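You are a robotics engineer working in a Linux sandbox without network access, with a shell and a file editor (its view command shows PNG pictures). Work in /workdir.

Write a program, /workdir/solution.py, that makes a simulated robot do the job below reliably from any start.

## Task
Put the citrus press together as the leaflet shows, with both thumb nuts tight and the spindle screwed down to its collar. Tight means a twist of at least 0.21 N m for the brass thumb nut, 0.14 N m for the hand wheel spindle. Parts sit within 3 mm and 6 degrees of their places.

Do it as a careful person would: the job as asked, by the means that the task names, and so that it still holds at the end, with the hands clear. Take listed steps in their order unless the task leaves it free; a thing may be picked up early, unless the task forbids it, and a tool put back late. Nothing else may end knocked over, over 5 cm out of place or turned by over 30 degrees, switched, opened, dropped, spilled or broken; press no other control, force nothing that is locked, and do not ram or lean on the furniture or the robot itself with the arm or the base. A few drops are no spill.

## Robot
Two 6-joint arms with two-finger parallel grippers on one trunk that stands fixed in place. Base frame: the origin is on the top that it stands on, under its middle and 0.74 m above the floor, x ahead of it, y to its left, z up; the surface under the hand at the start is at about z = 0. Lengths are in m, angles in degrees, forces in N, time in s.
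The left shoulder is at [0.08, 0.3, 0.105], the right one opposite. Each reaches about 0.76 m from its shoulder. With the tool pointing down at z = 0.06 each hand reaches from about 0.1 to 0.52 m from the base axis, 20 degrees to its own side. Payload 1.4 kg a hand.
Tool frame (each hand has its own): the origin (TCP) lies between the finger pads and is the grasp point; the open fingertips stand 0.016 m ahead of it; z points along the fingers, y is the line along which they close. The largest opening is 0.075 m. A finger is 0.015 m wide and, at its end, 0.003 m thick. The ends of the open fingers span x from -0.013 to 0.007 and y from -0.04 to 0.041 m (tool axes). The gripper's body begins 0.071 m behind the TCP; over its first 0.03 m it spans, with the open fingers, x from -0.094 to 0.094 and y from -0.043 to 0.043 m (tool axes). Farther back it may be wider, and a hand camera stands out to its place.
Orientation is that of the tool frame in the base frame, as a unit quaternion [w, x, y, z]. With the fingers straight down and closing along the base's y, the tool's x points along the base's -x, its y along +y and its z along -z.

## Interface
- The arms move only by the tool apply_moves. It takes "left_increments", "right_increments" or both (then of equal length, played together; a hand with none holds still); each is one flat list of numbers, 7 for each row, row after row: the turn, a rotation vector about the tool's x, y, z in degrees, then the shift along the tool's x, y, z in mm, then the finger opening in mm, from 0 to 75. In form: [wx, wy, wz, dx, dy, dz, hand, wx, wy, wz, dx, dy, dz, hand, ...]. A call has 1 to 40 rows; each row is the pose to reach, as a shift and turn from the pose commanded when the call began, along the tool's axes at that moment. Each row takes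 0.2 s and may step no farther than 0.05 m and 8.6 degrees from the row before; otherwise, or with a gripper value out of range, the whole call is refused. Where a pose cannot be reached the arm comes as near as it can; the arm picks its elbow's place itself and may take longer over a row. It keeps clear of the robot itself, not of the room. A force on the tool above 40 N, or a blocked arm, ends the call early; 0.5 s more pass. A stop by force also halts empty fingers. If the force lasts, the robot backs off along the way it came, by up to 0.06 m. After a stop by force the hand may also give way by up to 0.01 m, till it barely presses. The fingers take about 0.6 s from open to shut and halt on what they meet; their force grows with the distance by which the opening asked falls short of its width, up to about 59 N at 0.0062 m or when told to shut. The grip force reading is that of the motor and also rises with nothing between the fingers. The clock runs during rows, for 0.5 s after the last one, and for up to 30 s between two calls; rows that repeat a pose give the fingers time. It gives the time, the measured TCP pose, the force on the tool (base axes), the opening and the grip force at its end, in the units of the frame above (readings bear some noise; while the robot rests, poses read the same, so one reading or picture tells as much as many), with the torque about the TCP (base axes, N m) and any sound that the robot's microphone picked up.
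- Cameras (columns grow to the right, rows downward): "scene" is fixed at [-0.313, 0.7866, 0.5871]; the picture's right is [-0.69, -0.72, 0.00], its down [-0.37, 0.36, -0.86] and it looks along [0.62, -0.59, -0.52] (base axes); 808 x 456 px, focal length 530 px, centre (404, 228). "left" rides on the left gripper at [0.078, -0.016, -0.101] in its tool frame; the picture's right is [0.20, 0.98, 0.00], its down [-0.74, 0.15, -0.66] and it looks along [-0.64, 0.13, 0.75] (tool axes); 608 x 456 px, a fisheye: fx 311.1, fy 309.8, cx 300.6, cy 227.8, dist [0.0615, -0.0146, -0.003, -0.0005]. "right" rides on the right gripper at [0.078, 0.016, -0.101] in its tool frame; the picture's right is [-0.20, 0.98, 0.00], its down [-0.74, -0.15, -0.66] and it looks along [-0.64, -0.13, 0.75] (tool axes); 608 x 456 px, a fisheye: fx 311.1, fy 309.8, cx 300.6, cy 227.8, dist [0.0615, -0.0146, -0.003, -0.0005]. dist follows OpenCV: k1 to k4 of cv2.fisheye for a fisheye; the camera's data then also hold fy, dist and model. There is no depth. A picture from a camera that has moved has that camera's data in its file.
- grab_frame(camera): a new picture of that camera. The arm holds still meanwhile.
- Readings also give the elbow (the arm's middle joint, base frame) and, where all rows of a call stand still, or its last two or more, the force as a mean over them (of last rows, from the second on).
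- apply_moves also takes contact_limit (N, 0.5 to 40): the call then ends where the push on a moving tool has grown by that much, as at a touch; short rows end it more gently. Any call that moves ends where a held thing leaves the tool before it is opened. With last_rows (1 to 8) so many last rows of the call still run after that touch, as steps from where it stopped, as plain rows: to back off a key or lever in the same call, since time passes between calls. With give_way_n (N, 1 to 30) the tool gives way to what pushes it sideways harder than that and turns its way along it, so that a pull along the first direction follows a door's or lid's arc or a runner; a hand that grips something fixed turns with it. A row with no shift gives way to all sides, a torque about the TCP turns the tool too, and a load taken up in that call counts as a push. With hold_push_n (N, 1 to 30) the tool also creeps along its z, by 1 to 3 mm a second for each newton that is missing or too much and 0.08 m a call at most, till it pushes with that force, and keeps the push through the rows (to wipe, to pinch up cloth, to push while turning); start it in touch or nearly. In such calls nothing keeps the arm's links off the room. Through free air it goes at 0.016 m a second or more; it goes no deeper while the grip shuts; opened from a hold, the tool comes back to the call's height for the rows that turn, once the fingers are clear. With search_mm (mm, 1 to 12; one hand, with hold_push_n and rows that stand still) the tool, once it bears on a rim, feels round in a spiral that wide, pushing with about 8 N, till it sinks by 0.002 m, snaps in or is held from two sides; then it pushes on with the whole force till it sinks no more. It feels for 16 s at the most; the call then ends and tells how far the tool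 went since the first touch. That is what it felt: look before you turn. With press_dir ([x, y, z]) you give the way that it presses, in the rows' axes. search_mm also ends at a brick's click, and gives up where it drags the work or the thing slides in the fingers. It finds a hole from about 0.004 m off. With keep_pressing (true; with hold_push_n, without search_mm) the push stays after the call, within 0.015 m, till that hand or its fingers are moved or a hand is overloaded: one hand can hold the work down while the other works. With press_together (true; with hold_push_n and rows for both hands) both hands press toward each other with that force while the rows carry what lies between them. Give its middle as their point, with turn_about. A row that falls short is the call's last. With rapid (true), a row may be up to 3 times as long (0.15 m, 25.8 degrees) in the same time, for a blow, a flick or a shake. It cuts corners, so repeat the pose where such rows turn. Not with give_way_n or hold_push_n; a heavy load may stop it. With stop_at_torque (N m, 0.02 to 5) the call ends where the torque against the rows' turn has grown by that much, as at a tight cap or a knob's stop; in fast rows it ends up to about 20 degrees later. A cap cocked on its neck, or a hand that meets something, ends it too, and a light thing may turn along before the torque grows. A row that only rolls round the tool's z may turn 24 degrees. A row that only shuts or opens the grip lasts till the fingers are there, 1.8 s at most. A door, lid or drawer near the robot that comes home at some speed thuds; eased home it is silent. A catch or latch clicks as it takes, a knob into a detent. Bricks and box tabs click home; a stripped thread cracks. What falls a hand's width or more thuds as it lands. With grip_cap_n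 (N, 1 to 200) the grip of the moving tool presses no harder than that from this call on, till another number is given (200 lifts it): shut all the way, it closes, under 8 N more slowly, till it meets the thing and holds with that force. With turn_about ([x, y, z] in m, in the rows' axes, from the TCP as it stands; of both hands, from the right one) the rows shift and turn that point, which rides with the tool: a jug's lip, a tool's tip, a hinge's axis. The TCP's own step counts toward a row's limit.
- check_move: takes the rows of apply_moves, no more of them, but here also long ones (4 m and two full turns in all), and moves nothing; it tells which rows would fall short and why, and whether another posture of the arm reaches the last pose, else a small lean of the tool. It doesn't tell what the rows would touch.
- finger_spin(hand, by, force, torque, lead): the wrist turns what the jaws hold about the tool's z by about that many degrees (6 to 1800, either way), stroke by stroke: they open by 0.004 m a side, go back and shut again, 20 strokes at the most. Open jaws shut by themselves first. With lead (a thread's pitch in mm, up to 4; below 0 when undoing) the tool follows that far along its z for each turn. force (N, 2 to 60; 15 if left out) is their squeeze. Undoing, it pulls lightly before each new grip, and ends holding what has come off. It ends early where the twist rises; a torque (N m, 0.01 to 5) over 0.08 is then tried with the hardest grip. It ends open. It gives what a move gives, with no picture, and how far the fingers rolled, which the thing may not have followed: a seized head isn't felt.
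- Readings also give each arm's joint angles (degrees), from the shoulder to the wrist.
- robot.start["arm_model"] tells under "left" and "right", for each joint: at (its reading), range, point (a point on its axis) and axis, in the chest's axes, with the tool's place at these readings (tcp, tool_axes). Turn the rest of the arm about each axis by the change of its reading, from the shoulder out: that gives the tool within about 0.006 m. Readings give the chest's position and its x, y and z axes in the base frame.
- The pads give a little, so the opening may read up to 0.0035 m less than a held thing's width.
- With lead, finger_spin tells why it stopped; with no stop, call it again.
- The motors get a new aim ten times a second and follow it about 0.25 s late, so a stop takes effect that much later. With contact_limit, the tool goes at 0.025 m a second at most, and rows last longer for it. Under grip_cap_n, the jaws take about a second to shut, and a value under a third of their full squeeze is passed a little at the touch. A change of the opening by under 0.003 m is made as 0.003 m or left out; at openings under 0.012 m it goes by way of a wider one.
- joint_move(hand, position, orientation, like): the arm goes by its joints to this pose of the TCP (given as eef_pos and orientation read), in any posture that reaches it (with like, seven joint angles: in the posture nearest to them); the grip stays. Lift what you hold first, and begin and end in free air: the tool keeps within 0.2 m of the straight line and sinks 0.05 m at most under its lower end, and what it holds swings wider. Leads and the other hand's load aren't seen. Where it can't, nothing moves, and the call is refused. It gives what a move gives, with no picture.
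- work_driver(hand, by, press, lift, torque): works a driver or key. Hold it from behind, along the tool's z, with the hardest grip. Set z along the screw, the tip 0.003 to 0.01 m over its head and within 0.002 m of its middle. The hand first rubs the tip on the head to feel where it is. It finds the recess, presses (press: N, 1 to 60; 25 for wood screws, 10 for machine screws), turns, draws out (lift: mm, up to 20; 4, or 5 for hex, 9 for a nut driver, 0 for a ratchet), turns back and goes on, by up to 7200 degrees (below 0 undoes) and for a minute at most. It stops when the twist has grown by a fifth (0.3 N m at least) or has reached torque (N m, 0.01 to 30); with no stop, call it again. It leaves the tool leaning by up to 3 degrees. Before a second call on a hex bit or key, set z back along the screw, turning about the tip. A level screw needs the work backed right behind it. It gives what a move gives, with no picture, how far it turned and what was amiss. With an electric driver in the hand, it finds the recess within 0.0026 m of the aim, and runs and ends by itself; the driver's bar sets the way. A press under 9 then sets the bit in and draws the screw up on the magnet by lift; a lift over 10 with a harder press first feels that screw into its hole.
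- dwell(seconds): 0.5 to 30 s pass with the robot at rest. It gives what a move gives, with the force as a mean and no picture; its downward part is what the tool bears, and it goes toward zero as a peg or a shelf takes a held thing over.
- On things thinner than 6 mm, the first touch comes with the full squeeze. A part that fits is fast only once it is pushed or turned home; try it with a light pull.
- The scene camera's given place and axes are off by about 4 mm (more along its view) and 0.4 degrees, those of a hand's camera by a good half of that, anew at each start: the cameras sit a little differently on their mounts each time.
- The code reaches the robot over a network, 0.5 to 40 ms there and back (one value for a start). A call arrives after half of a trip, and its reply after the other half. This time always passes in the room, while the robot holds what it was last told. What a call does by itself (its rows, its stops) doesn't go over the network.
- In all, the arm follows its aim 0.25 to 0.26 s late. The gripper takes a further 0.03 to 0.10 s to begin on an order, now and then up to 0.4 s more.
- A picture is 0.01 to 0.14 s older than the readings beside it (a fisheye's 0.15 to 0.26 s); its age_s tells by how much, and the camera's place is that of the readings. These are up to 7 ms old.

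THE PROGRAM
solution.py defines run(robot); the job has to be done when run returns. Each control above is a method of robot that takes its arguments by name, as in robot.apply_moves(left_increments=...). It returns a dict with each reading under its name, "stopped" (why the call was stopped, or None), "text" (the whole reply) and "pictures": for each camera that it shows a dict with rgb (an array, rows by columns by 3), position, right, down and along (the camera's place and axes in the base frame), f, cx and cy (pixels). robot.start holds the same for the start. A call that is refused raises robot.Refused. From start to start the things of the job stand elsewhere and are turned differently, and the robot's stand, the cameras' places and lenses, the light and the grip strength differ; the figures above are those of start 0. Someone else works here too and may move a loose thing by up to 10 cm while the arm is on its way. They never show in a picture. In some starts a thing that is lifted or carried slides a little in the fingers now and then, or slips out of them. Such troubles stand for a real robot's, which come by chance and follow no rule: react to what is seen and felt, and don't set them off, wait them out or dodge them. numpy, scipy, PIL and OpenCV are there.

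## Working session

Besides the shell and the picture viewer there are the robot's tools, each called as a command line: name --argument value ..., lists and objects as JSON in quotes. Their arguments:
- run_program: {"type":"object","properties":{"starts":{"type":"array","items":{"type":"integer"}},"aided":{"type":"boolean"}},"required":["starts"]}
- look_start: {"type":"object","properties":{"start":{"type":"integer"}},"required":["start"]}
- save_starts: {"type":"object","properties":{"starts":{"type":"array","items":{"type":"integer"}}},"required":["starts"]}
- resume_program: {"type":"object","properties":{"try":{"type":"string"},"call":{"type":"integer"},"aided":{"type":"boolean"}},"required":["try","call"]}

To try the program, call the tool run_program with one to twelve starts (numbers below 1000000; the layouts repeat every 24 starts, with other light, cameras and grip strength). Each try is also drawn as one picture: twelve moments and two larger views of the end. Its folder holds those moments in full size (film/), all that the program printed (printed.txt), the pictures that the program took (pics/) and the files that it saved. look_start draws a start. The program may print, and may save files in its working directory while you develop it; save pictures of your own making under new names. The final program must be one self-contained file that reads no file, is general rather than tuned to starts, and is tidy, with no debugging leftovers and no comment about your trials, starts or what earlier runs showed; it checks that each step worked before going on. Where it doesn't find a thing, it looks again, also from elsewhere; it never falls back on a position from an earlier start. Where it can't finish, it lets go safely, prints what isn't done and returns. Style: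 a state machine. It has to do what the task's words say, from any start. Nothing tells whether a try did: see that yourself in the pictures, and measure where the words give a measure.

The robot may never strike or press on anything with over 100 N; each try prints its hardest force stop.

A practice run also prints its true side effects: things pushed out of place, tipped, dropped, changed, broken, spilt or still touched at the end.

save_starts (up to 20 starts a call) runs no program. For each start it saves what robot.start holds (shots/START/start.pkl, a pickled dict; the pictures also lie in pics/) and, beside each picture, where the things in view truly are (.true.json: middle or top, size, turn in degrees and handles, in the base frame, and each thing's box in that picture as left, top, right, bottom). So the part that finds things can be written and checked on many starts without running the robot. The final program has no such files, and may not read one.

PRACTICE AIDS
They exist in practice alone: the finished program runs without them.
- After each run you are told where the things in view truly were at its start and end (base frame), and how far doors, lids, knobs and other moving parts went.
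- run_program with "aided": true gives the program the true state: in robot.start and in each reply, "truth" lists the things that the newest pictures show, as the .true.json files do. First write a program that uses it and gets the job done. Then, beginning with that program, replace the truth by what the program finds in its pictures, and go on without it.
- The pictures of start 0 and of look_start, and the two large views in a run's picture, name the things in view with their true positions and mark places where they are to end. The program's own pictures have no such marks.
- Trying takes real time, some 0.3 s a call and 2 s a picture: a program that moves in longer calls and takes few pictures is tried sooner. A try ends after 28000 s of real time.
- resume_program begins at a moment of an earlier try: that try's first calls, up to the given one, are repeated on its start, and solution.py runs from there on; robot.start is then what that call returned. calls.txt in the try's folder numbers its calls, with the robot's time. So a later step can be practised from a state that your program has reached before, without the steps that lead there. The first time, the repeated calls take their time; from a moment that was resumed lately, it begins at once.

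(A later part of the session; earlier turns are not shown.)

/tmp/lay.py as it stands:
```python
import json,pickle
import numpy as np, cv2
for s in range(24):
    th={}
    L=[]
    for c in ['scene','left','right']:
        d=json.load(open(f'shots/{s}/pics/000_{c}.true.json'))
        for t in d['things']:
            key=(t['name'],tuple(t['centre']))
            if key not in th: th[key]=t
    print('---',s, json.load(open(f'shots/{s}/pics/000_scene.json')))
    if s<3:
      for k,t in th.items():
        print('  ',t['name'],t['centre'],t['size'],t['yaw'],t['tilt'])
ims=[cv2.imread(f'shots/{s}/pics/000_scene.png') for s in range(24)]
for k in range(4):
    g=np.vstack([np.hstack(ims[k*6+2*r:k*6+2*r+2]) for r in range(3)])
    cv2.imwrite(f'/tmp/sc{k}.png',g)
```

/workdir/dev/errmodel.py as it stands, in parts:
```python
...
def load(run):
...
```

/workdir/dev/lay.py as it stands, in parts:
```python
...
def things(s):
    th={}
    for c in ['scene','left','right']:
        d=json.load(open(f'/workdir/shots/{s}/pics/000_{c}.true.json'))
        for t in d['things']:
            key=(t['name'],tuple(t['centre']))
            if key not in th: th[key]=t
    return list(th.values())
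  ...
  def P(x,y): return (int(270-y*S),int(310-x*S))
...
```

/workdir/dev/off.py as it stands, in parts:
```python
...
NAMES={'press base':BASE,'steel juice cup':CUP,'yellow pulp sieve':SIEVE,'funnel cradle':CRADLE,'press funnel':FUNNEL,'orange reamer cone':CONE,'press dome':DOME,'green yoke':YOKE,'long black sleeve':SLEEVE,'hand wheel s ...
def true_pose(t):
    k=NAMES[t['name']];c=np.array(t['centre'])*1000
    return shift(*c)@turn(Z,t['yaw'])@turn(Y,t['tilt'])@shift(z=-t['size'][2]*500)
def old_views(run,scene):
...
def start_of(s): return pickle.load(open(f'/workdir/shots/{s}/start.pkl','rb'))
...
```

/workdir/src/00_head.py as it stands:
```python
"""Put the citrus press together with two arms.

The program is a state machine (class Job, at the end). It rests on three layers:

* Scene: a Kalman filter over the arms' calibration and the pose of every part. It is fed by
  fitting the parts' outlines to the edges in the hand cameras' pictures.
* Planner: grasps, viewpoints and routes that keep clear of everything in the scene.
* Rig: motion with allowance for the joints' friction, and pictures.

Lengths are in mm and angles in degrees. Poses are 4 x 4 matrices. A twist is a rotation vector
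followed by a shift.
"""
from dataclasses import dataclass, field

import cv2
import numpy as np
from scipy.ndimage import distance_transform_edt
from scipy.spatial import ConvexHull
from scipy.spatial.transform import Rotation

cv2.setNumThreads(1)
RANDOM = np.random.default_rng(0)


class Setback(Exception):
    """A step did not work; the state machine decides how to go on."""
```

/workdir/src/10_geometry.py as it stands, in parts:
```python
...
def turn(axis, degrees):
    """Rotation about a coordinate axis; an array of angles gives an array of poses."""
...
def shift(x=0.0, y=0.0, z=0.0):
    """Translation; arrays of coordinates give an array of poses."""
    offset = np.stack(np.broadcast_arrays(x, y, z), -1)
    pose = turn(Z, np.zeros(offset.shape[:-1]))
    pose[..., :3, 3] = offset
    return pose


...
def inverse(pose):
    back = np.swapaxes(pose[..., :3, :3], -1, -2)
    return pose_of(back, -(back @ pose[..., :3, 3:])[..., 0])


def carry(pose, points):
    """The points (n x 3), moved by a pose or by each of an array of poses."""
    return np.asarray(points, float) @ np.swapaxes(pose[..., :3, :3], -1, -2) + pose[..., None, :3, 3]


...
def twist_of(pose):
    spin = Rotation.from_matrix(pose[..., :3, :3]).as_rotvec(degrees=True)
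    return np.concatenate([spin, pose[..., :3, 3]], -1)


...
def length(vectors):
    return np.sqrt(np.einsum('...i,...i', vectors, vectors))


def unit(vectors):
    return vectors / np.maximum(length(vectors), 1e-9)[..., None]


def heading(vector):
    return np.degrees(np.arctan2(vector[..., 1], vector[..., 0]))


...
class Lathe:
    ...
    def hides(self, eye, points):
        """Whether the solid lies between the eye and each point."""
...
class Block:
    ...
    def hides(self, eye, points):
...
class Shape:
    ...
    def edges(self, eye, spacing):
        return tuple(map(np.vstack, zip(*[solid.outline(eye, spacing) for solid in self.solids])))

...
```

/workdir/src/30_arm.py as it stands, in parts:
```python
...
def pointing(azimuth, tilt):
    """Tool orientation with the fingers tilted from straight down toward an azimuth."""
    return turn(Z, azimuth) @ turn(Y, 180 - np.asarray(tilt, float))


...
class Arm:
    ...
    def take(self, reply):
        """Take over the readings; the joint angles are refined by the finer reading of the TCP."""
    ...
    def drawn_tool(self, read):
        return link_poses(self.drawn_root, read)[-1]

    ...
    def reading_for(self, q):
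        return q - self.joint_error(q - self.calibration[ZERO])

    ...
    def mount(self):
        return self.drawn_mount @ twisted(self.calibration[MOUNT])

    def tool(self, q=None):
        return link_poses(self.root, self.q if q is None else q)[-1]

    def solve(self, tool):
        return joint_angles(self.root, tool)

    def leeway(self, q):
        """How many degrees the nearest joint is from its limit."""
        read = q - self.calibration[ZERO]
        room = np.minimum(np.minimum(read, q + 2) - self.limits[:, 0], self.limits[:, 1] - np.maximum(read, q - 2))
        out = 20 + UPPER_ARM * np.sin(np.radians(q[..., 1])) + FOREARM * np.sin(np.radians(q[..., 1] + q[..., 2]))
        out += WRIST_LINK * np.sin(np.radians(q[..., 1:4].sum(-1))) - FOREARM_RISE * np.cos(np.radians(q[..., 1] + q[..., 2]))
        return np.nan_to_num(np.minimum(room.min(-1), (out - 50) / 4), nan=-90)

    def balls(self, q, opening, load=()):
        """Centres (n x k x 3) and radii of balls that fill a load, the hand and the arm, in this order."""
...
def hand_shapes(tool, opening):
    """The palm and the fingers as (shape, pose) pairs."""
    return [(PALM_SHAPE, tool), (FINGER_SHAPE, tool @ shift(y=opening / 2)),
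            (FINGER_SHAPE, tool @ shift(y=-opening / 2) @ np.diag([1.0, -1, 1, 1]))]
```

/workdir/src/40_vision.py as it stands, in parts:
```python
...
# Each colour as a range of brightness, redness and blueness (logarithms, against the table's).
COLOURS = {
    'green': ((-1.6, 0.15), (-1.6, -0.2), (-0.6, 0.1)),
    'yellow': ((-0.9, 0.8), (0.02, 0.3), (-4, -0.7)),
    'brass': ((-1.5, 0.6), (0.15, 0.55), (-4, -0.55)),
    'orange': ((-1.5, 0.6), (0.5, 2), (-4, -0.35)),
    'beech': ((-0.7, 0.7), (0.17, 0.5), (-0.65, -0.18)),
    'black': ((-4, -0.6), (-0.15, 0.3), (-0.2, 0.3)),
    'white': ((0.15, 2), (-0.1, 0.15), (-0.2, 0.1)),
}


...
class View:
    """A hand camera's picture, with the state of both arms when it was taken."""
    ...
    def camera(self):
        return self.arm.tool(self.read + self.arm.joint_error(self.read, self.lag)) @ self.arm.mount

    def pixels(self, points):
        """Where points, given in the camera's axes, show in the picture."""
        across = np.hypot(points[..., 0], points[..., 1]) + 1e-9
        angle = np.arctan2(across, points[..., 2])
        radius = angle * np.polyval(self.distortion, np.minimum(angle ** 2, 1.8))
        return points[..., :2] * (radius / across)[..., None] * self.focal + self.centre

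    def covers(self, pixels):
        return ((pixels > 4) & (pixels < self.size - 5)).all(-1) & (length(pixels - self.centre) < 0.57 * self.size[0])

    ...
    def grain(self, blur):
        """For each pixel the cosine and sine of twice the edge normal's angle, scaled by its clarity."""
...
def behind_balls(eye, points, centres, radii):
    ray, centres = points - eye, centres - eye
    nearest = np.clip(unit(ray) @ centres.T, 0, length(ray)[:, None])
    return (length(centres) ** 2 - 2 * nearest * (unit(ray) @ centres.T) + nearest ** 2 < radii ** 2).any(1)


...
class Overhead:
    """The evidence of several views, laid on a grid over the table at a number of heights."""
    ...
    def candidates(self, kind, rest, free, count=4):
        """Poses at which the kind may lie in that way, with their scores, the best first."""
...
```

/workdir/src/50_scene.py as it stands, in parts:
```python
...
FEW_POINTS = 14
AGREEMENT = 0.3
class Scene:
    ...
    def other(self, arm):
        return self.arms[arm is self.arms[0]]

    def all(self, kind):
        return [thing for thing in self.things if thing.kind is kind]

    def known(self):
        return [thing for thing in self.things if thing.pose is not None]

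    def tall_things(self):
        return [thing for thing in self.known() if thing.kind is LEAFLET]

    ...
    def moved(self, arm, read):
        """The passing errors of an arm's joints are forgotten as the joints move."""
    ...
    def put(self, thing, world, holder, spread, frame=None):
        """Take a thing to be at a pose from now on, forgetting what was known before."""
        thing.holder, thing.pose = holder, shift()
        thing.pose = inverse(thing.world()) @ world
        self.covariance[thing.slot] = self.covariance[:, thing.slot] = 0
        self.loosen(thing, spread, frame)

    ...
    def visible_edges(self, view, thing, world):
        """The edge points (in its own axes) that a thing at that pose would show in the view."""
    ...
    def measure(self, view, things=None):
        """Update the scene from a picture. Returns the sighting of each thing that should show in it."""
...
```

```bash
cd /workdir && python3 - <<'E'
import re
s=open('src/40_vision.py').read()
a=s.index("COLOURS = {");b=s.index("}\n",a)+2
s=s[:a]+"""COLOURS = {
    'green': ((-1.1, 0.3), (-1.2, -0.13), (-0.32, 0.08)),
    'yellow': ((-0.5, 0.9), (0.06, 0.32), (-4, -0.55)),
    'brass': ((-1.0, 0.9), (0.1, 0.38), (-4, -0.4)),
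    'orange': ((-1.0, 0.9), (0.36, 1.5), (-4, -0.18)),
    'beech': ((-0.6, 1.0), (0.1, 0.34), (-0.45, -0.09)),
    'black': ((-4, -0.5), (-0.1, 0.22), (-0.2, 0.15)),
    'white': ((0.15, 2), (-0.03, 0.09), (-0.07, 0.07)),
}
"""+s[b:]
open('src/40_vision.py','w').write(s)
s=open('src/50_scene.py').read()
s=s.rstrip('\n')+'''

    # --- finding things ---

    def state(self):
        return (self.covariance.copy(), dict(self.last_read), [arm.calibration.copy() for arm in self.arms],
                [(thing.pose, thing.holder) for thing in self.things])

    def restore(self, state):
        covariance, last_read, calibrations, poses = state
        self.covariance, self.last_read = covariance.copy(), dict(last_read)
        for arm, calibration in zip(self.arms, calibrations):
            arm.calibration = calibration.copy()
        for thing, (pose, holder) in zip(self.things, poses):
            thing.pose, thing.holder = pose, holder

    def best_views(self, views, thing, count):
        """The views that show the most of a thing from the nearest."""
        world, worth = thing.world(), []
        for view in views:
            points, _ = self.visible_edges(view, thing, world)
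            worth.append(len(points) / length(view.camera()[:3, 3] - world[:3, 3]) * (len(points) >= FEW_POINTS))
        return [views[i] for i in np.argsort(worth)[::-1][:count] if worth[i]]

    def try_out(self, thing, guesses, views, holder=None):
        """Fit a thing to several views from each guess (merit, pose, spread). Keep the best, if it is good."""
        before, best, best_score = self.state(), None, AGREEMENT
        for merit, pose, spread in guesses:
            self.put(thing, pose, holder, spread)
            chosen = self.best_views(views, thing, 4)
            for view in chosen[:2]:
                self.measure(view, [thing])
            scores = [sighting.agreement for view in chosen[::-1] for sighting in self.measure(view, [thing]).values()]
            score = np.sum(scores) / (len(scores) + 0.3) + 0.5 * (merit - 0.2)
            if score > best_score:
                best, best_score = self.state(), score
            self.restore(before)
        if best:
            self.restore(best)
            thing.agreement = best_score
        return best is not None

    def detect(self, thing, overhead, rests=None):
        """Look for a thing on the table where nothing else is. Returns whether it was found."""
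        thing.pose = thing.holder = None

        def free(xy):
            points = np.c_[xy, np.full(len(xy), 10)]
            taken = np.zeros(len(xy), bool)
            for shape, pose in self.fixtures + [(other.kind.shape, other.world()) for other in self.known()]:
                inside = carry(inverse(pose), points)
                taken |= ((inside > shape.low - [3, 3, 0]) & (inside < shape.high + 3)).all(1) & (shape.gap(inside) < 25)
            return ~taken

        guesses = []
        for rest in rests or thing.kind.rests[:1]:
            spread = [0.02, 0.02, 3 if thing.kind.period else 0.02, 3, 3, 0.1] if rest[2, 2] > 0.99 else [4, 4, 4, 3, 3, 1.5]
            guesses += [(merit, pose, spread) for merit, pose in overhead.candidates(thing.kind, rest, free)]
        guesses.sort(key=lambda guess: -guess[0])
        guesses = [guess for guess in guesses[:4] if guess[0] > 0.6 * guesses[0][0]]
        return self.try_out(thing, guesses, [view for view, _, _ in overhead.views])


'''
open('src/50_scene.py','w').write(s)
E
cat > /tmp/k.py <<'E'
exec(open('/workdir/dev/off.py').read())
from lay import things
keep=pickle.load(open('/tmp/keep.pkl','rb'))
oc=Overhead.candidates
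def cand(s,*a,**k):
    r=oc(s,*a,**k);print('   ',a[0].name,[('%.2f'%m,p[:2,3].round()) for m,p in r]);return r
Overhead.candidates=cand
for s in map(int,sys.argv[1:]):
    sc=Scene(start_of(s%24));V=old_views('007_start%d'%s,sc)
    for a,c in zip(sc.arms,keep[s][0]): a.calibration=c.copy()
    sc.covariance*=.01
    V=[v for v in V if v.tag=='cal'][::3];t0=time.time();ov=Overhead(sc,V,(-200,-640),(760,720));print('overhead',time.time()-t0,len(V))
    T=things(s%24)
    for t in sc.things:
        if t.kind is SLEEVE: continue
        t0=time.time();ok=sc.detect(t,ov)
        e=min(length(carry(t.pose,[(0,0,x['size'][2]*500)])[0]-np.array(x['centre'])*1000) for x in T if NAMES.get(x['name']) is t.kind) if ok else -1
        print(t.name,ok,'%.2f err %.1f t %.1f'%(t.agreement,e,time.time()-t0))
    g=np.abs(ov.grain[[0,2,7]]).transpose(1,2,0);cv2.imwrite('/tmp/a.png',cv2.resize(np.clip(g*500,0,255).astype(np.uint8).transpose(1,0,2)[::-1,::-1],None,fx=2.5,fy=2.5))
E
python3 /tmp/k.py 0
```

```text
overhead 0.7582755088806152 16
    base [('0.47', array([307.,  29.])), ('0.23', array([307.,  44.])), ('0.20', array([304.,  14.])), ('0.16', array([292.,  29.]))]
base True 0.59 err 0.9 t 0.6
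    leaflet [('0.14', array([161., 155.])), ('0.14', array([296., -19.])), ('0.13', array([296.,   2.])), ('0.12', array([348., 158.]))]
leaflet False 0.12 err -1.0 t 1.9
    peg board [('0.15', array([ 352., -152.])), ('0.12', array([ 360., -126.])), ('0.12', array([ 446., -141.])), ('0.12', array([ 400., -141.]))]
peg board True 0.64 err 2.2 t 1.0
    yoke [('0.23', array([418., 272.])), ('0.13', array([442., 344.])), ('0.12', array([391., 209.])), ('0.10', array([400., 275.]))]
yoke True 0.61 err 2.7 t 0.3
    sieve [('0.56', array([283., 269.])), ('0.23', array([274., 257.])), ('0.13', array([292., 257.])), ('0.10', array([295., 278.]))]
sieve True 0.81 err 1.4 t 0.2
    cone [('0.32', array([460.,  71.])), ('0.18', array([472.,  62.])), ('0.14', array([484.,  53.])), ('0.10', array([451.,  83.]))]
cone True 0.54 err 2.1 t 0.2
    nut [('0.22', array([130.,  74.]))]
nut True 0.39 err 4.5 t 0.1
    nut [('0.15', array([130.,  68.]))]
nut True 0.36 err 11.4 t 0.2
    spindle [('0.15', array([ 189., -158.])), ('0.12', array([225., 230.])), ('0.10', array([ 145., -171.])), ('0.10', array([253., 191.]))]
spindle False 0.20 err -1.0 t 1.2
    cradle [('0.09', array([ 145., -121.])), ('0.09', array([ 355., -100.])), ('0.09', array([355., 248.])), ('0.08', array([343., 152.]))]
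cradle False 0.04 err -1.0 t 1.4
    funnel [('0.17', array([139., -82.])), ('0.13', array([265., 233.])), ('0.11', array([ 385., -178.])), ('0.11', array([421.,  74.]))]
funnel True 0.53 err 1.6 t 1.0
    cup [('0.25', array([262., 233.])), ('0.17', array([166., 155.])), ('0.14', array([400., 311.])), ('0.14', array([253., 221.]))]
cup True 0.52 err 1.1 t 0.5
    dome [('0.14', array([ 388., -184.])), ('0.13', array([148.,  11.])), ('0.13', array([145.,  71.])), ('0.13', array([421.,  62.]))]
dome False 0.04 err -1.0 t 1.0
```

View /tmp/a.png

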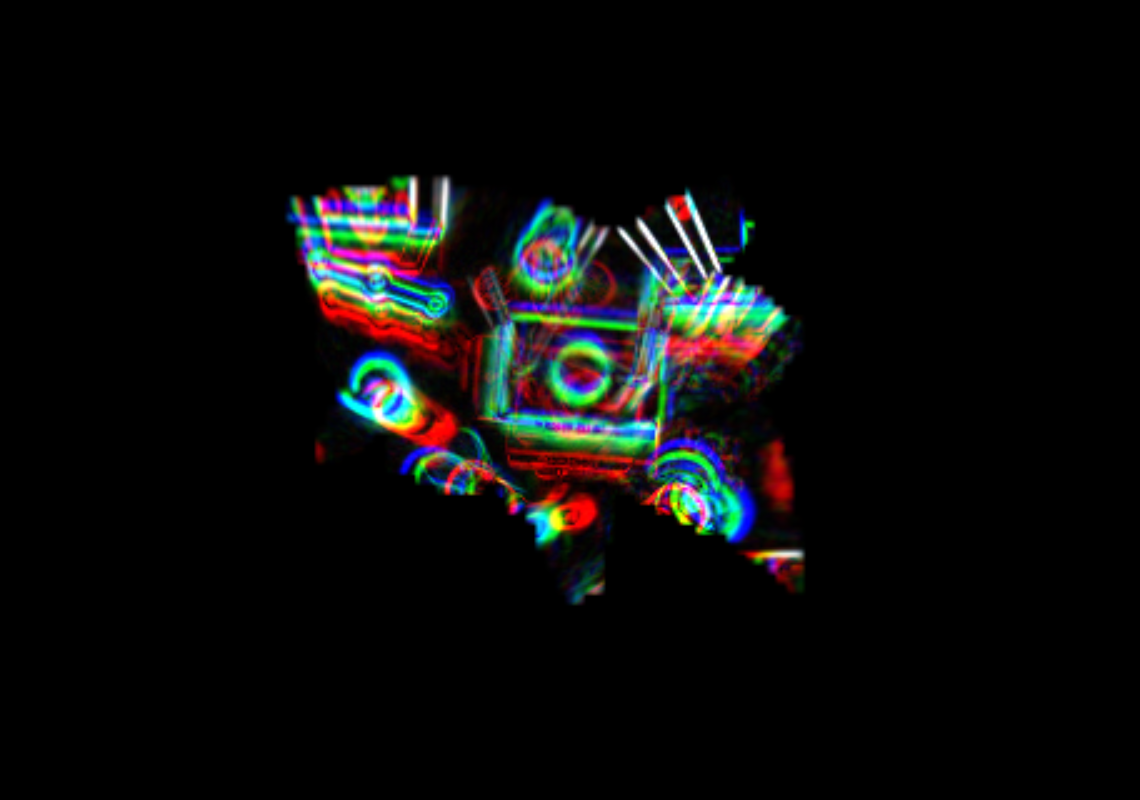

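```bash
cd /workdir && df -h . | tail -1 && ls runs/007_start0/pics | head -4 && cat > src/60_planner.py <<'E'
# ---------------------------------------------------------------------------------------------
# Planning: clearance, routes, grasps and viewpoints
# ---------------------------------------------------------------------------------------------
ROOMY = 30.0  # more clearance than this is no better
CRUISE = 48.0  # on its way a hand keeps clear of this height, in case a part has been moved
WALL = 115.0  # the wall stands at least this far behind the leaflet's middle
JOINT_COST = np.array([1.3, 1.3, 1.3, 0.8, 0.7, 0.6])
HIGH = np.array([0, -20, 85, 55, 0, 0], float)  # drawn in, above everything on the table


def ball_gaps(centres, radii, other_centres, other_radii):
    squares = (centres ** 2).sum(-1)[..., :, None] + (other_centres ** 2).sum(-1)[..., None, :]
    squares -= 2 * centres @ np.swapaxes(other_centres, -1, -2)
    return (np.sqrt(np.abs(squares)) - radii[:, None] - other_radii).min((-1, -2))


def load_balls(thing, pose):
    """Balls along the rims and flanks of a thing that lies at that pose in the tool."""
    points, _ = thing.kind.shape.edges(np.array([500.0, 0, 0]), 11)
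    points = points[np.unique(np.round(points / 9), axis=0, return_index=True)[1]]
    return np.c_[carry(pose, points), np.full(len(points), 2)]


class Planner:
    def __init__(self, scene):
        self.scene = scene

    def clearance(self, arm, q, opening, load=(), ignore=(), floor=None, alone=False):
        """The least gap (mm) that the arm has in each posture.

        With a floor, the hand has to keep above that height; without, the fingertips and the load
        may go down to the table. With `alone` the other arm is left out.
        """
        centres, radii = arm.balls(np.nan_to_num(q), opening, load)
        count, fingers = len(load), 2 * len(FINGER_BALLS)
        hand = count + fingers + len(arm.hand_balls)
        gaps = centres[..., 2] - radii - (floor or 0)
        if floor is None:
            gaps[:, :count] = ROOMY
            gaps[:, count:count + fingers] += np.tile(np.clip(FINGER_BALLS[:, 2] + 25, 0, ROOMY), 2)
        for leaflet in self.scene.tall_things():
            gaps = np.minimum(gaps, WALL - carry(inverse(leaflet.world()), centres)[..., 1] - radii)
        things = [thing for thing in self.scene.known() if thing not in ignore and thing.holder is not arm]
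        for index, (shape, pose) in enumerate(self.scene.fixtures + [(thing.kind.shape, thing.world()) for thing in things]):
            near = length(centres - carry(pose, [shape.middle])[0]) < shape.size + radii + ROOMY
            if index < len(self.scene.fixtures):
                near[:, -len(LINK_BALLS[1]):] = False
            if near.any():
                gap = shape.gap(carry(inverse(pose), centres[near])) - np.broadcast_to(radii, near.shape)[near]
                gaps[near] = np.minimum(gaps[near], np.where(gap < 45 - radii[near.nonzero()[1]], gap, ROOMY))
        upper = slice(-len(LINK_BALLS[1]) - 2, None)
        least = np.minimum(gaps.min(1), ball_gaps(centres[:, :hand], radii[:hand], centres[:, upper], radii[upper]))
        if not alone:
            other = self.scene.other(arm)
            other_centres, other_radii = other.balls(other.q, other.opening)
            least = np.minimum(least, ball_gaps(centres, radii, other_centres[0], other_radii) - 10)
        return np.where(np.atleast_1d(arm.leeway(q)) > 0, np.minimum(least, ROOMY), -ROOMY)

    def route(self, arm, goal):
        """Postures that lead to the goal on straight joint moves: a lazily checked road map."""
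        load = load_balls(arm.load, arm.load.pose) if arm.load else ()
        ends = np.array([np.clip(arm.q, *(arm.limits + arm.calibration[ZERO, None] + [3, -3]).T), goal])

        def room(q):
            return self.clearance(arm, q, arm.opening, load, floor=CRUISE)

        end_room = room(ends)

        def passable(a, b):
            q = np.linspace(a, b, int(np.abs((b - a) * JOINT_COST).max() / 2) + 2)
            from_ends = np.abs((q[:, None] - ends) * JOINT_COST).max(2)
            return (room(q) >= np.minimum((end_room - 2 + np.maximum(from_ends - 4, 0)).min(1), 20)).all()

        if passable(*ends):
            return [goal]
        high = np.array([HIGH + [end[0], 0, 0, 0, 0, 0] for end in ends])
        nodes = [ends] + [ends + share * (high - ends) for share in (0.25, 0.5, 1)]
        nodes += [arm.solve(shift(z=rise) @ arm.tool(ends)) for rise in (40, 90, 150)]
        nodes += [ends - [0, back, 0, 0, 0, 0] for back in (12, 25)]
        for count in (30, 100, 200):
            between = RANDOM.uniform(size=(count, 1))
            lifted = RANDOM.uniform(size=(count, 1))
            nodes.append((1 - lifted) * (ends[0] + between * (ends[1] - ends[0])) + lifted * (high[0] + between * (high[1] - high[0]))
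                         + RANDOM.normal(size=(count, 6)) * np.sqrt(count) * [1.5, 2, 2, 2, 2, 3])
            stops = np.vstack(nodes)
            stops = np.vstack([ends, stops[2:][room(stops[2:]) > 15]])
            cost = length((stops[:, None] - stops) * JOINT_COST) + 15
            checked = set()
            for _ in range(150):
                distance, before = dijkstra(cost, indices=1, return_predecessors=True)
                if distance[0] > 5000:
                    break
                path = [0]
                while path[-1] != 1:
                    path.append(before[path[-1]])
                for a, b in zip(path, path[1:]):
                    if (a, b) not in checked and not passable(stops[a], stops[b]):
                        cost[a, b] = cost[b, a] = 1e4
                        break
                    checked.add((a, b))
                else:
                    return list(stops[path[1:]])
        raise Setback(f'the {arm.name} arm finds no free way')

    def viewpoint(self, arm, points, distances=(150, 260), avoid=(), elevations=(25, 85), subjects=()):
        """A posture from which the arm's camera sees the points well, across the directions to avoid."""
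        scene, middle, count = self.scene, np.mean(points, 0), 1500
        distance = RANDOM.uniform(*distances, count)
        toward = heading(middle - arm.foot[:3, 3]) + RANDOM.uniform(-110, 110, count)
        sight = pointing(toward, 90 - RANDOM.uniform(*elevations, count))
        ahead = turn(Y, RANDOM.uniform(-2, 24, count)) @ turn(X, RANDOM.uniform(-18, 18, count))
        tools = sight @ turn(Z, RANDOM.uniform(-40, 40, count)) @ ahead
        eyes = middle - distance[:, None] * sight[:, :3, Z]
        tools[:, :3, 3] = eyes - tools[:, :3, :3] @ arm.mount[:3, 3]
        q = arm.solve(tools)
        worth = -distance / 150 - length(np.nan_to_num(q - arm.q) * JOINT_COST) / 300
        for direction in avoid:
            worth += 2 * np.minimum(length(np.cross(sight[:, :3, Z], unit(direction))), 0.85)
        chosen = np.flatnonzero(arm.leeway(q) > 4)
        chosen = chosen[np.argsort(-worth[chosen])[:250]]
        if len(chosen):
            chosen = chosen[self.clearance(arm, q[chosen], arm.opening, floor=CRUISE) > 18][:40]
        other = scene.other(arm)
        other_centres, other_radii = other.balls(other.q, other.opening)
        fingers = 2 * len(FINGER_BALLS)
        screens = scene.fixtures + hand_shapes(other.tool(), other.opening)
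        screens += [(thing.kind.shape, thing.world()) for thing in scene.known() if thing not in subjects]
        for index in chosen:
            hidden = behind_balls(eyes[index], points, other_centres[0, fingers:], other_radii[fingers:])
            for shape, pose in screens + hand_shapes(tools[index], arm.opening):
                hidden |= shape.hides(carry(inverse(pose), [eyes[index]])[0], carry(inverse(pose), points))
            worth[index] -= 4 * hidden.mean() + 10 * (hidden.mean() > 0.7)
        chosen = chosen[worth[chosen] > -8]
        return q[chosen[worth[chosen].argmax()]] if len(chosen) else None


E
cat > src/70_rig.py <<'E'
# ---------------------------------------------------------------------------------------------
# Moving and looking
# ---------------------------------------------------------------------------------------------
MAX_ROWS = 40


def row_lengths(tools):
    """The steps between tool poses, as shares of the longest row that is used."""
    steps = twist_of(inverse(tools[:-1]) @ tools[1:])
    return np.maximum(length(steps[:, :3]) / 7.5, length(steps[:, 3:]) / 42)


class Rig:
    def __init__(self, robot, scene, planner):
        self.robot, self.scene, self.planner = robot, scene, planner

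    def play(self, arm, aims, grip=None, **options):
        """Send rows of joint aims (as the robot reckons them). Returns why they were cut short, if they were."""
        aims = np.vstack([arm.aim, aims])
        pieces = np.ceil(row_lengths(arm.drawn_tool(aims)) / 1.08).clip(1).astype(int)
        aims = np.vstack([np.linspace(a, b, count + 1)[1:] for a, b, count in zip(aims, aims[1:], pieces)])
        arm.grip = arm.grip if grip is None else float(np.clip(grip, 0, OPEN))
        for first in range(0, len(aims), MAX_ROWS):
            batch = aims[first:first + MAX_ROWS]
            rows = twist_of(inverse(arm.drawn_tool(arm.aim)) @ arm.drawn_tool(batch))
            rows = np.c_[rows, np.full(len(rows), arm.grip)]
            try:
                reply = self.robot.apply_moves(**{arm.name + '_increments': rows.round(4).ravel().tolist()}, **options)
            except self.robot.Refused as refusal:
                raise Setback(f'the move was refused ({refusal})') from None
            for each in self.scene.arms:
                each.take(reply)
            self.scene.moved(arm, arm.read)
            cut = reply['stopped'] or next((key for key in reply if 'out of reach' in key), None)
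            arm.aim = arm.read.copy() if cut else batch[-1]
            if cut:
                return cut
        return None

    def must_play(self, arm, aims, grip=None, **options):
        cut = self.play(arm, aims, grip, **options)
        if cut:
            raise Setback(f'the {arm.name} arm was stopped ({cut})')

    def follow(self, arm, stops, grip=None):
        """Go through postures on straight joint moves, easing in and out of each."""
        aims, here = [], arm.aim
        for stop in stops:
            line = np.linspace(here, arm.reading_for(stop) + arm.bias, 60)
            steps = np.maximum(row_lengths(arm.drawn_tool(line)), np.abs(line[1] - line[0]).max() / 9) + 1e-6
            covered = np.r_[0, np.cumsum(steps)]
            count = int(np.ceil(covered[-1] + 1.2))
            speeds = np.minimum(1, 0.4 * np.minimum(np.arange(count) + 1, count - np.arange(count)))
            shares = np.interp(np.cumsum(speeds) / speeds.sum() * covered[-1], covered, np.linspace(0, 1, len(line)))
            aims.append(here + shares[:, None] * (line[-1] - here))
            here = line[-1]
        self.must_play(arm, np.vstack(aims + [here]), grip)

    def travel(self, arm, goal, grip=None):
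        self.follow(arm, self.planner.route(arm, goal), grip)

    def look(self, arm):
        picture = self.robot.grab_frame(camera=arm.name)['pictures'][arm.name]
        return View(picture, arm, self.scene.other(arm))


E
sed -i 's/^from scipy.spatial import ConvexHull/from scipy.sparse.csgraph import dijkstra\nfrom scipy.spatial import ConvexHull/' src/00_head.py
cat > dev/survey_opt.py <<'E'
exec(open('/workdir/dev/off.py').read())
from lay import things
st=start_of(0);sc=Scene(st);L,R=sc.arms;pl=Planner(sc)
pts=np.array([np.array(t['centre'][:2])*1000 for s in range(24) for t in things(s) if t['name'] in NAMES and t['name']!='leaflet']+[carry(true_pose(t),[(x,-96,0)])[0,:2] for s in range(24) for t in things(s) if t['name']=='leaflet' for x in(0,200)])
g=np.stack(np.meshgrid(np.arange(-200,760,25),np.arange(-700,701,25),indexing='ij'),-1).reshape(-1,2)
d=length(g[:,None]-pts).min(1);imp=np.clip(1.3-d/90,0,1);P=np.c_[g,np.full(len(g),15.)]
mirror=np.arange(len(g)).reshape(-1,57)[:,::-1].ravel()
R.read=R.aim=HIGH+[-40,0,0,0,0,0]
rng=np.random.default_rng(0);Q=rng.uniform([-95,-50,30,20,-55,-70],[75,25,110,80,55,70],(60000,6))
c,r=L.balls(Q,75);low=(c[...,2]-r)[:,:45].min(1);rad=(np.hypot(c[...,0]-60,c[...,1]-300)+r).max(1)
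ok=(low>288)&(low<380)&(rad<480)&(L.leeway(Q)>7);Q=Q[ok][:3000];Q=Q[pl.clearance(L,Q,75)>25];print(len(Q))
W=[];C=[]
for q in Q:
    L.read=L.aim=q;v=View(st['pictures']['left'],L,R);cam=v.camera();u=v.pixels(carry(inverse(cam),P));ray=cam[:3,3]-P
    s=v.covers(u)&(unit(ray)[:,2]>.55);s[s]=~sc.hidden(v,P[s],[]) if s.any() else s[s]
    s=cv2.erode(s.reshape(-1,57).astype(np.uint8),np.array([[0,1,0],[1,1,1],[0,1,0]],np.uint8)).ravel()
    W.append(s*(unit(ray)[:,2]*350/np.maximum(length(ray),300))**2)
W=np.array(W);W2=np.minimum(W,.7)+np.minimum(W,.7)[:,mirror]
def util(x): return (imp*(1-np.exp(-x/.6))).sum(-1)
sel=[]
for k in range(8): sel.append(util(W2[sel].sum(0)+W2).argmax())
for it in range(4):
    for k in range(8): sel[k]=util(W2[sel[:k]+sel[k+1:]].sum(0)+W2).argmax()
print(util(W2[sel].sum(0))/imp.sum());sel.sort(key=lambda i:Q[i,0]);print(Q[sel].round().astype(int).tolist())
n=((W[sel]>0).sum(0)+(W[sel]>0).sum(0)[mirror]).reshape(-1,57);im=cv2.applyColorMap(cv2.resize((n*40).clip(0,255).astype(np.uint8)[::-1,::-1],None,fx=14,fy=14,interpolation=0),cv2.COLORMAP_JET)
for x,y in pts: cv2.circle(im,(int((712-y)/25*14),int((762-x)/25*14)),2,(255,255,255),-1)
cv2.imwrite('/tmp/a.png',im)
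E
python3 dev/survey_opt.py
```

```text
/dev/vda        252G  2.0G   80G   3% /
000_left.json
000_left.png
000_right.json
000_right.png
2874
0.7829868187033648
[[-58, 11, 72, 54, -52, -68], [-55, -29, 90, 77, -22, -65], [1, 18, 48, 70, -25, -58], [4, -1, 74, 69, -30, -64], [12, -28, 88, 76, -44, -67], [34, -17, 81, 71, -21, -66], [61, -37, 95, 76, -43, -69], [65, 6, 64, 73, -34, -59]]
```

View /tmp/a.png

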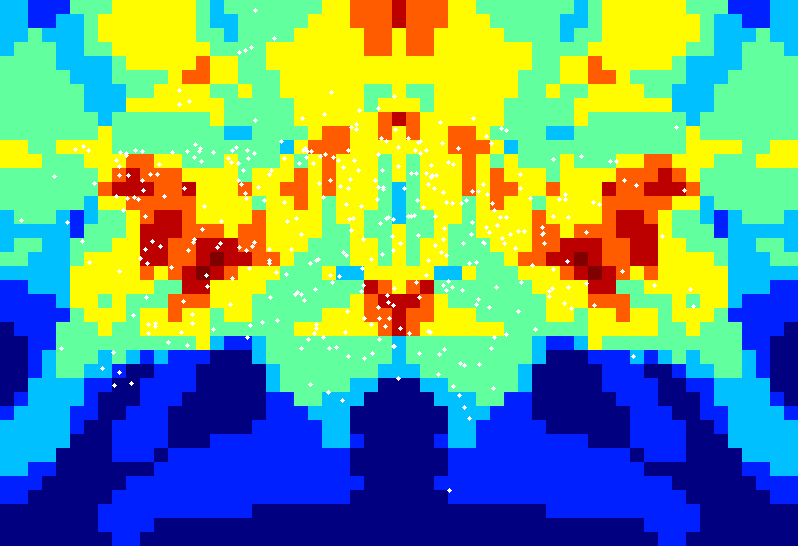

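```bash
cd /workdir; ls -la . src dev; wc -l src/*
```

```text
.:
total 44
drwxr-xr-x  8 agent agent 4096 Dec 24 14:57 .
drwxr-xr-x 22 root  root  4096 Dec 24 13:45 ..
drwxr-xr-x  2 agent agent 4096 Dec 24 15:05 dev
drwxr-xr-x  2 agent agent 4096 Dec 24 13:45 pics
drwxr-xr-x 19 agent agent 4096 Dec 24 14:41 runs
drwxr-xr-x 26 agent agent 4096 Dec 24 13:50 shots
-rw-r--r--  1 agent agent 7671 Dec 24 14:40 solution.py
drwxr-xr-x  2 agent agent 4096 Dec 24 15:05 src
drwxr-xr-x  3 agent agent 4096 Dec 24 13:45 start0

dev:
total 144
drwxr-xr-x 2 agent agent 4096 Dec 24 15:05 .
drwxr-xr-x 8 agent agent 4096 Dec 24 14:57 ..
-rw-r--r-- 1 agent agent 4798 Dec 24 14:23 ba.py
-rw-r--r-- 1 agent agent  693 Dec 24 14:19 camfit.py
-rw-r--r-- 1 agent agent 9380 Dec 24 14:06 cams.pkl
-rw-r--r-- 1 agent agent 1725 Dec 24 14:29 dims.pkl
-rw-r--r-- 1 agent agent 2032 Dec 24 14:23 dims.py
-rw-r--r-- 1 agent agent 2435 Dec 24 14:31 em2.py
-rw-r--r-- 1 agent agent  884 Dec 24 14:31 em3.py
-rw-r--r-- 1 agent agent 1036 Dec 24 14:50 em4.py
-rw-r--r-- 1 agent agent  798 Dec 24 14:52 em5.py
-rw-r--r-- 1 agent agent 1695 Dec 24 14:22 errmodel.py
-rw-r--r-- 1 agent agent 3767 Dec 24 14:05 fit0.py
-rw-r--r-- 1 agent agent 1494 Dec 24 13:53 kin.py
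-rw-r--r-- 1 agent agent 2267 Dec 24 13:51 lay.py
-rw-r--r-- 1 agent agent 5187 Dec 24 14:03 lib0.py
-rw-r--r-- 1 agent agent 3991 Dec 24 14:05 mask_left.png
-rw-r--r-- 1 agent agent 3461 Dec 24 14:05 mask_right.png
-rw-r--r-- 1 agent agent 2529 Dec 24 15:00 off.py
-rw-r--r-- 1 agent agent 3546 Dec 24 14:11 plan0.py
-rw-r--r-- 1 agent agent 1446 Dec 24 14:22 prof.py
-rw-r--r-- 1 agent agent 1160 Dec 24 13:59 show.py
-rw-r--r-- 1 agent agent 2059 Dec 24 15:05 survey_opt.py
-rw-r--r-- 1 agent agent  569 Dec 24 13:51 t1.py
-rw-r--r-- 1 agent agent 2048 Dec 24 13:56 t2.py
-rw-r--r-- 1 agent agent 2437 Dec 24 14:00 t3.py
-rw-r--r-- 1 agent agent 1298 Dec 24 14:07 t4.py
-rw-r--r-- 1 agent agent 1591 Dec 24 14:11 t5.py
-rw-r--r-- 1 agent agent 1123 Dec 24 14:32 t6.py
-rw-r--r-- 1 agent agent 2484 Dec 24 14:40 t7.py
-rw-r--r-- 1 agent agent 6142 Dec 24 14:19 vis0.py

src:
total 84
drwxr-xr-x 2 agent agent  4096 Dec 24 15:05 .
drwxr-xr-x 8 agent agent  4096 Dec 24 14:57 ..
-rw-r--r-- 1 agent agent   977 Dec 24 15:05 00_head.py
-rw-r--r-- 1 agent agent  8983 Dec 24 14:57 10_geometry.py
-rw-r--r-- 1 agent agent  3187 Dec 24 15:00 20_parts.py
-rw-r--r-- 1 agent agent  9817 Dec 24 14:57 30_arm.py
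-rw-r--r-- 1 agent agent 12817 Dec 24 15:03 40_vision.py
-rw-r--r-- 1 agent agent 13219 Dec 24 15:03 50_scene.py
-rw-r--r-- 1 agent agent  7875 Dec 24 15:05 60_planner.py
-rw-r--r-- 1 agent agent  3255 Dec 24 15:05 70_rig.py
   29 src/00_head.py
  221 src/10_geometry.py
   49 src/20_parts.py
  182 src/30_arm.py
  230 src/40_vision.py
  262 src/50_scene.py
  136 src/60_planner.py
   66 src/70_rig.py
 1175 total
```

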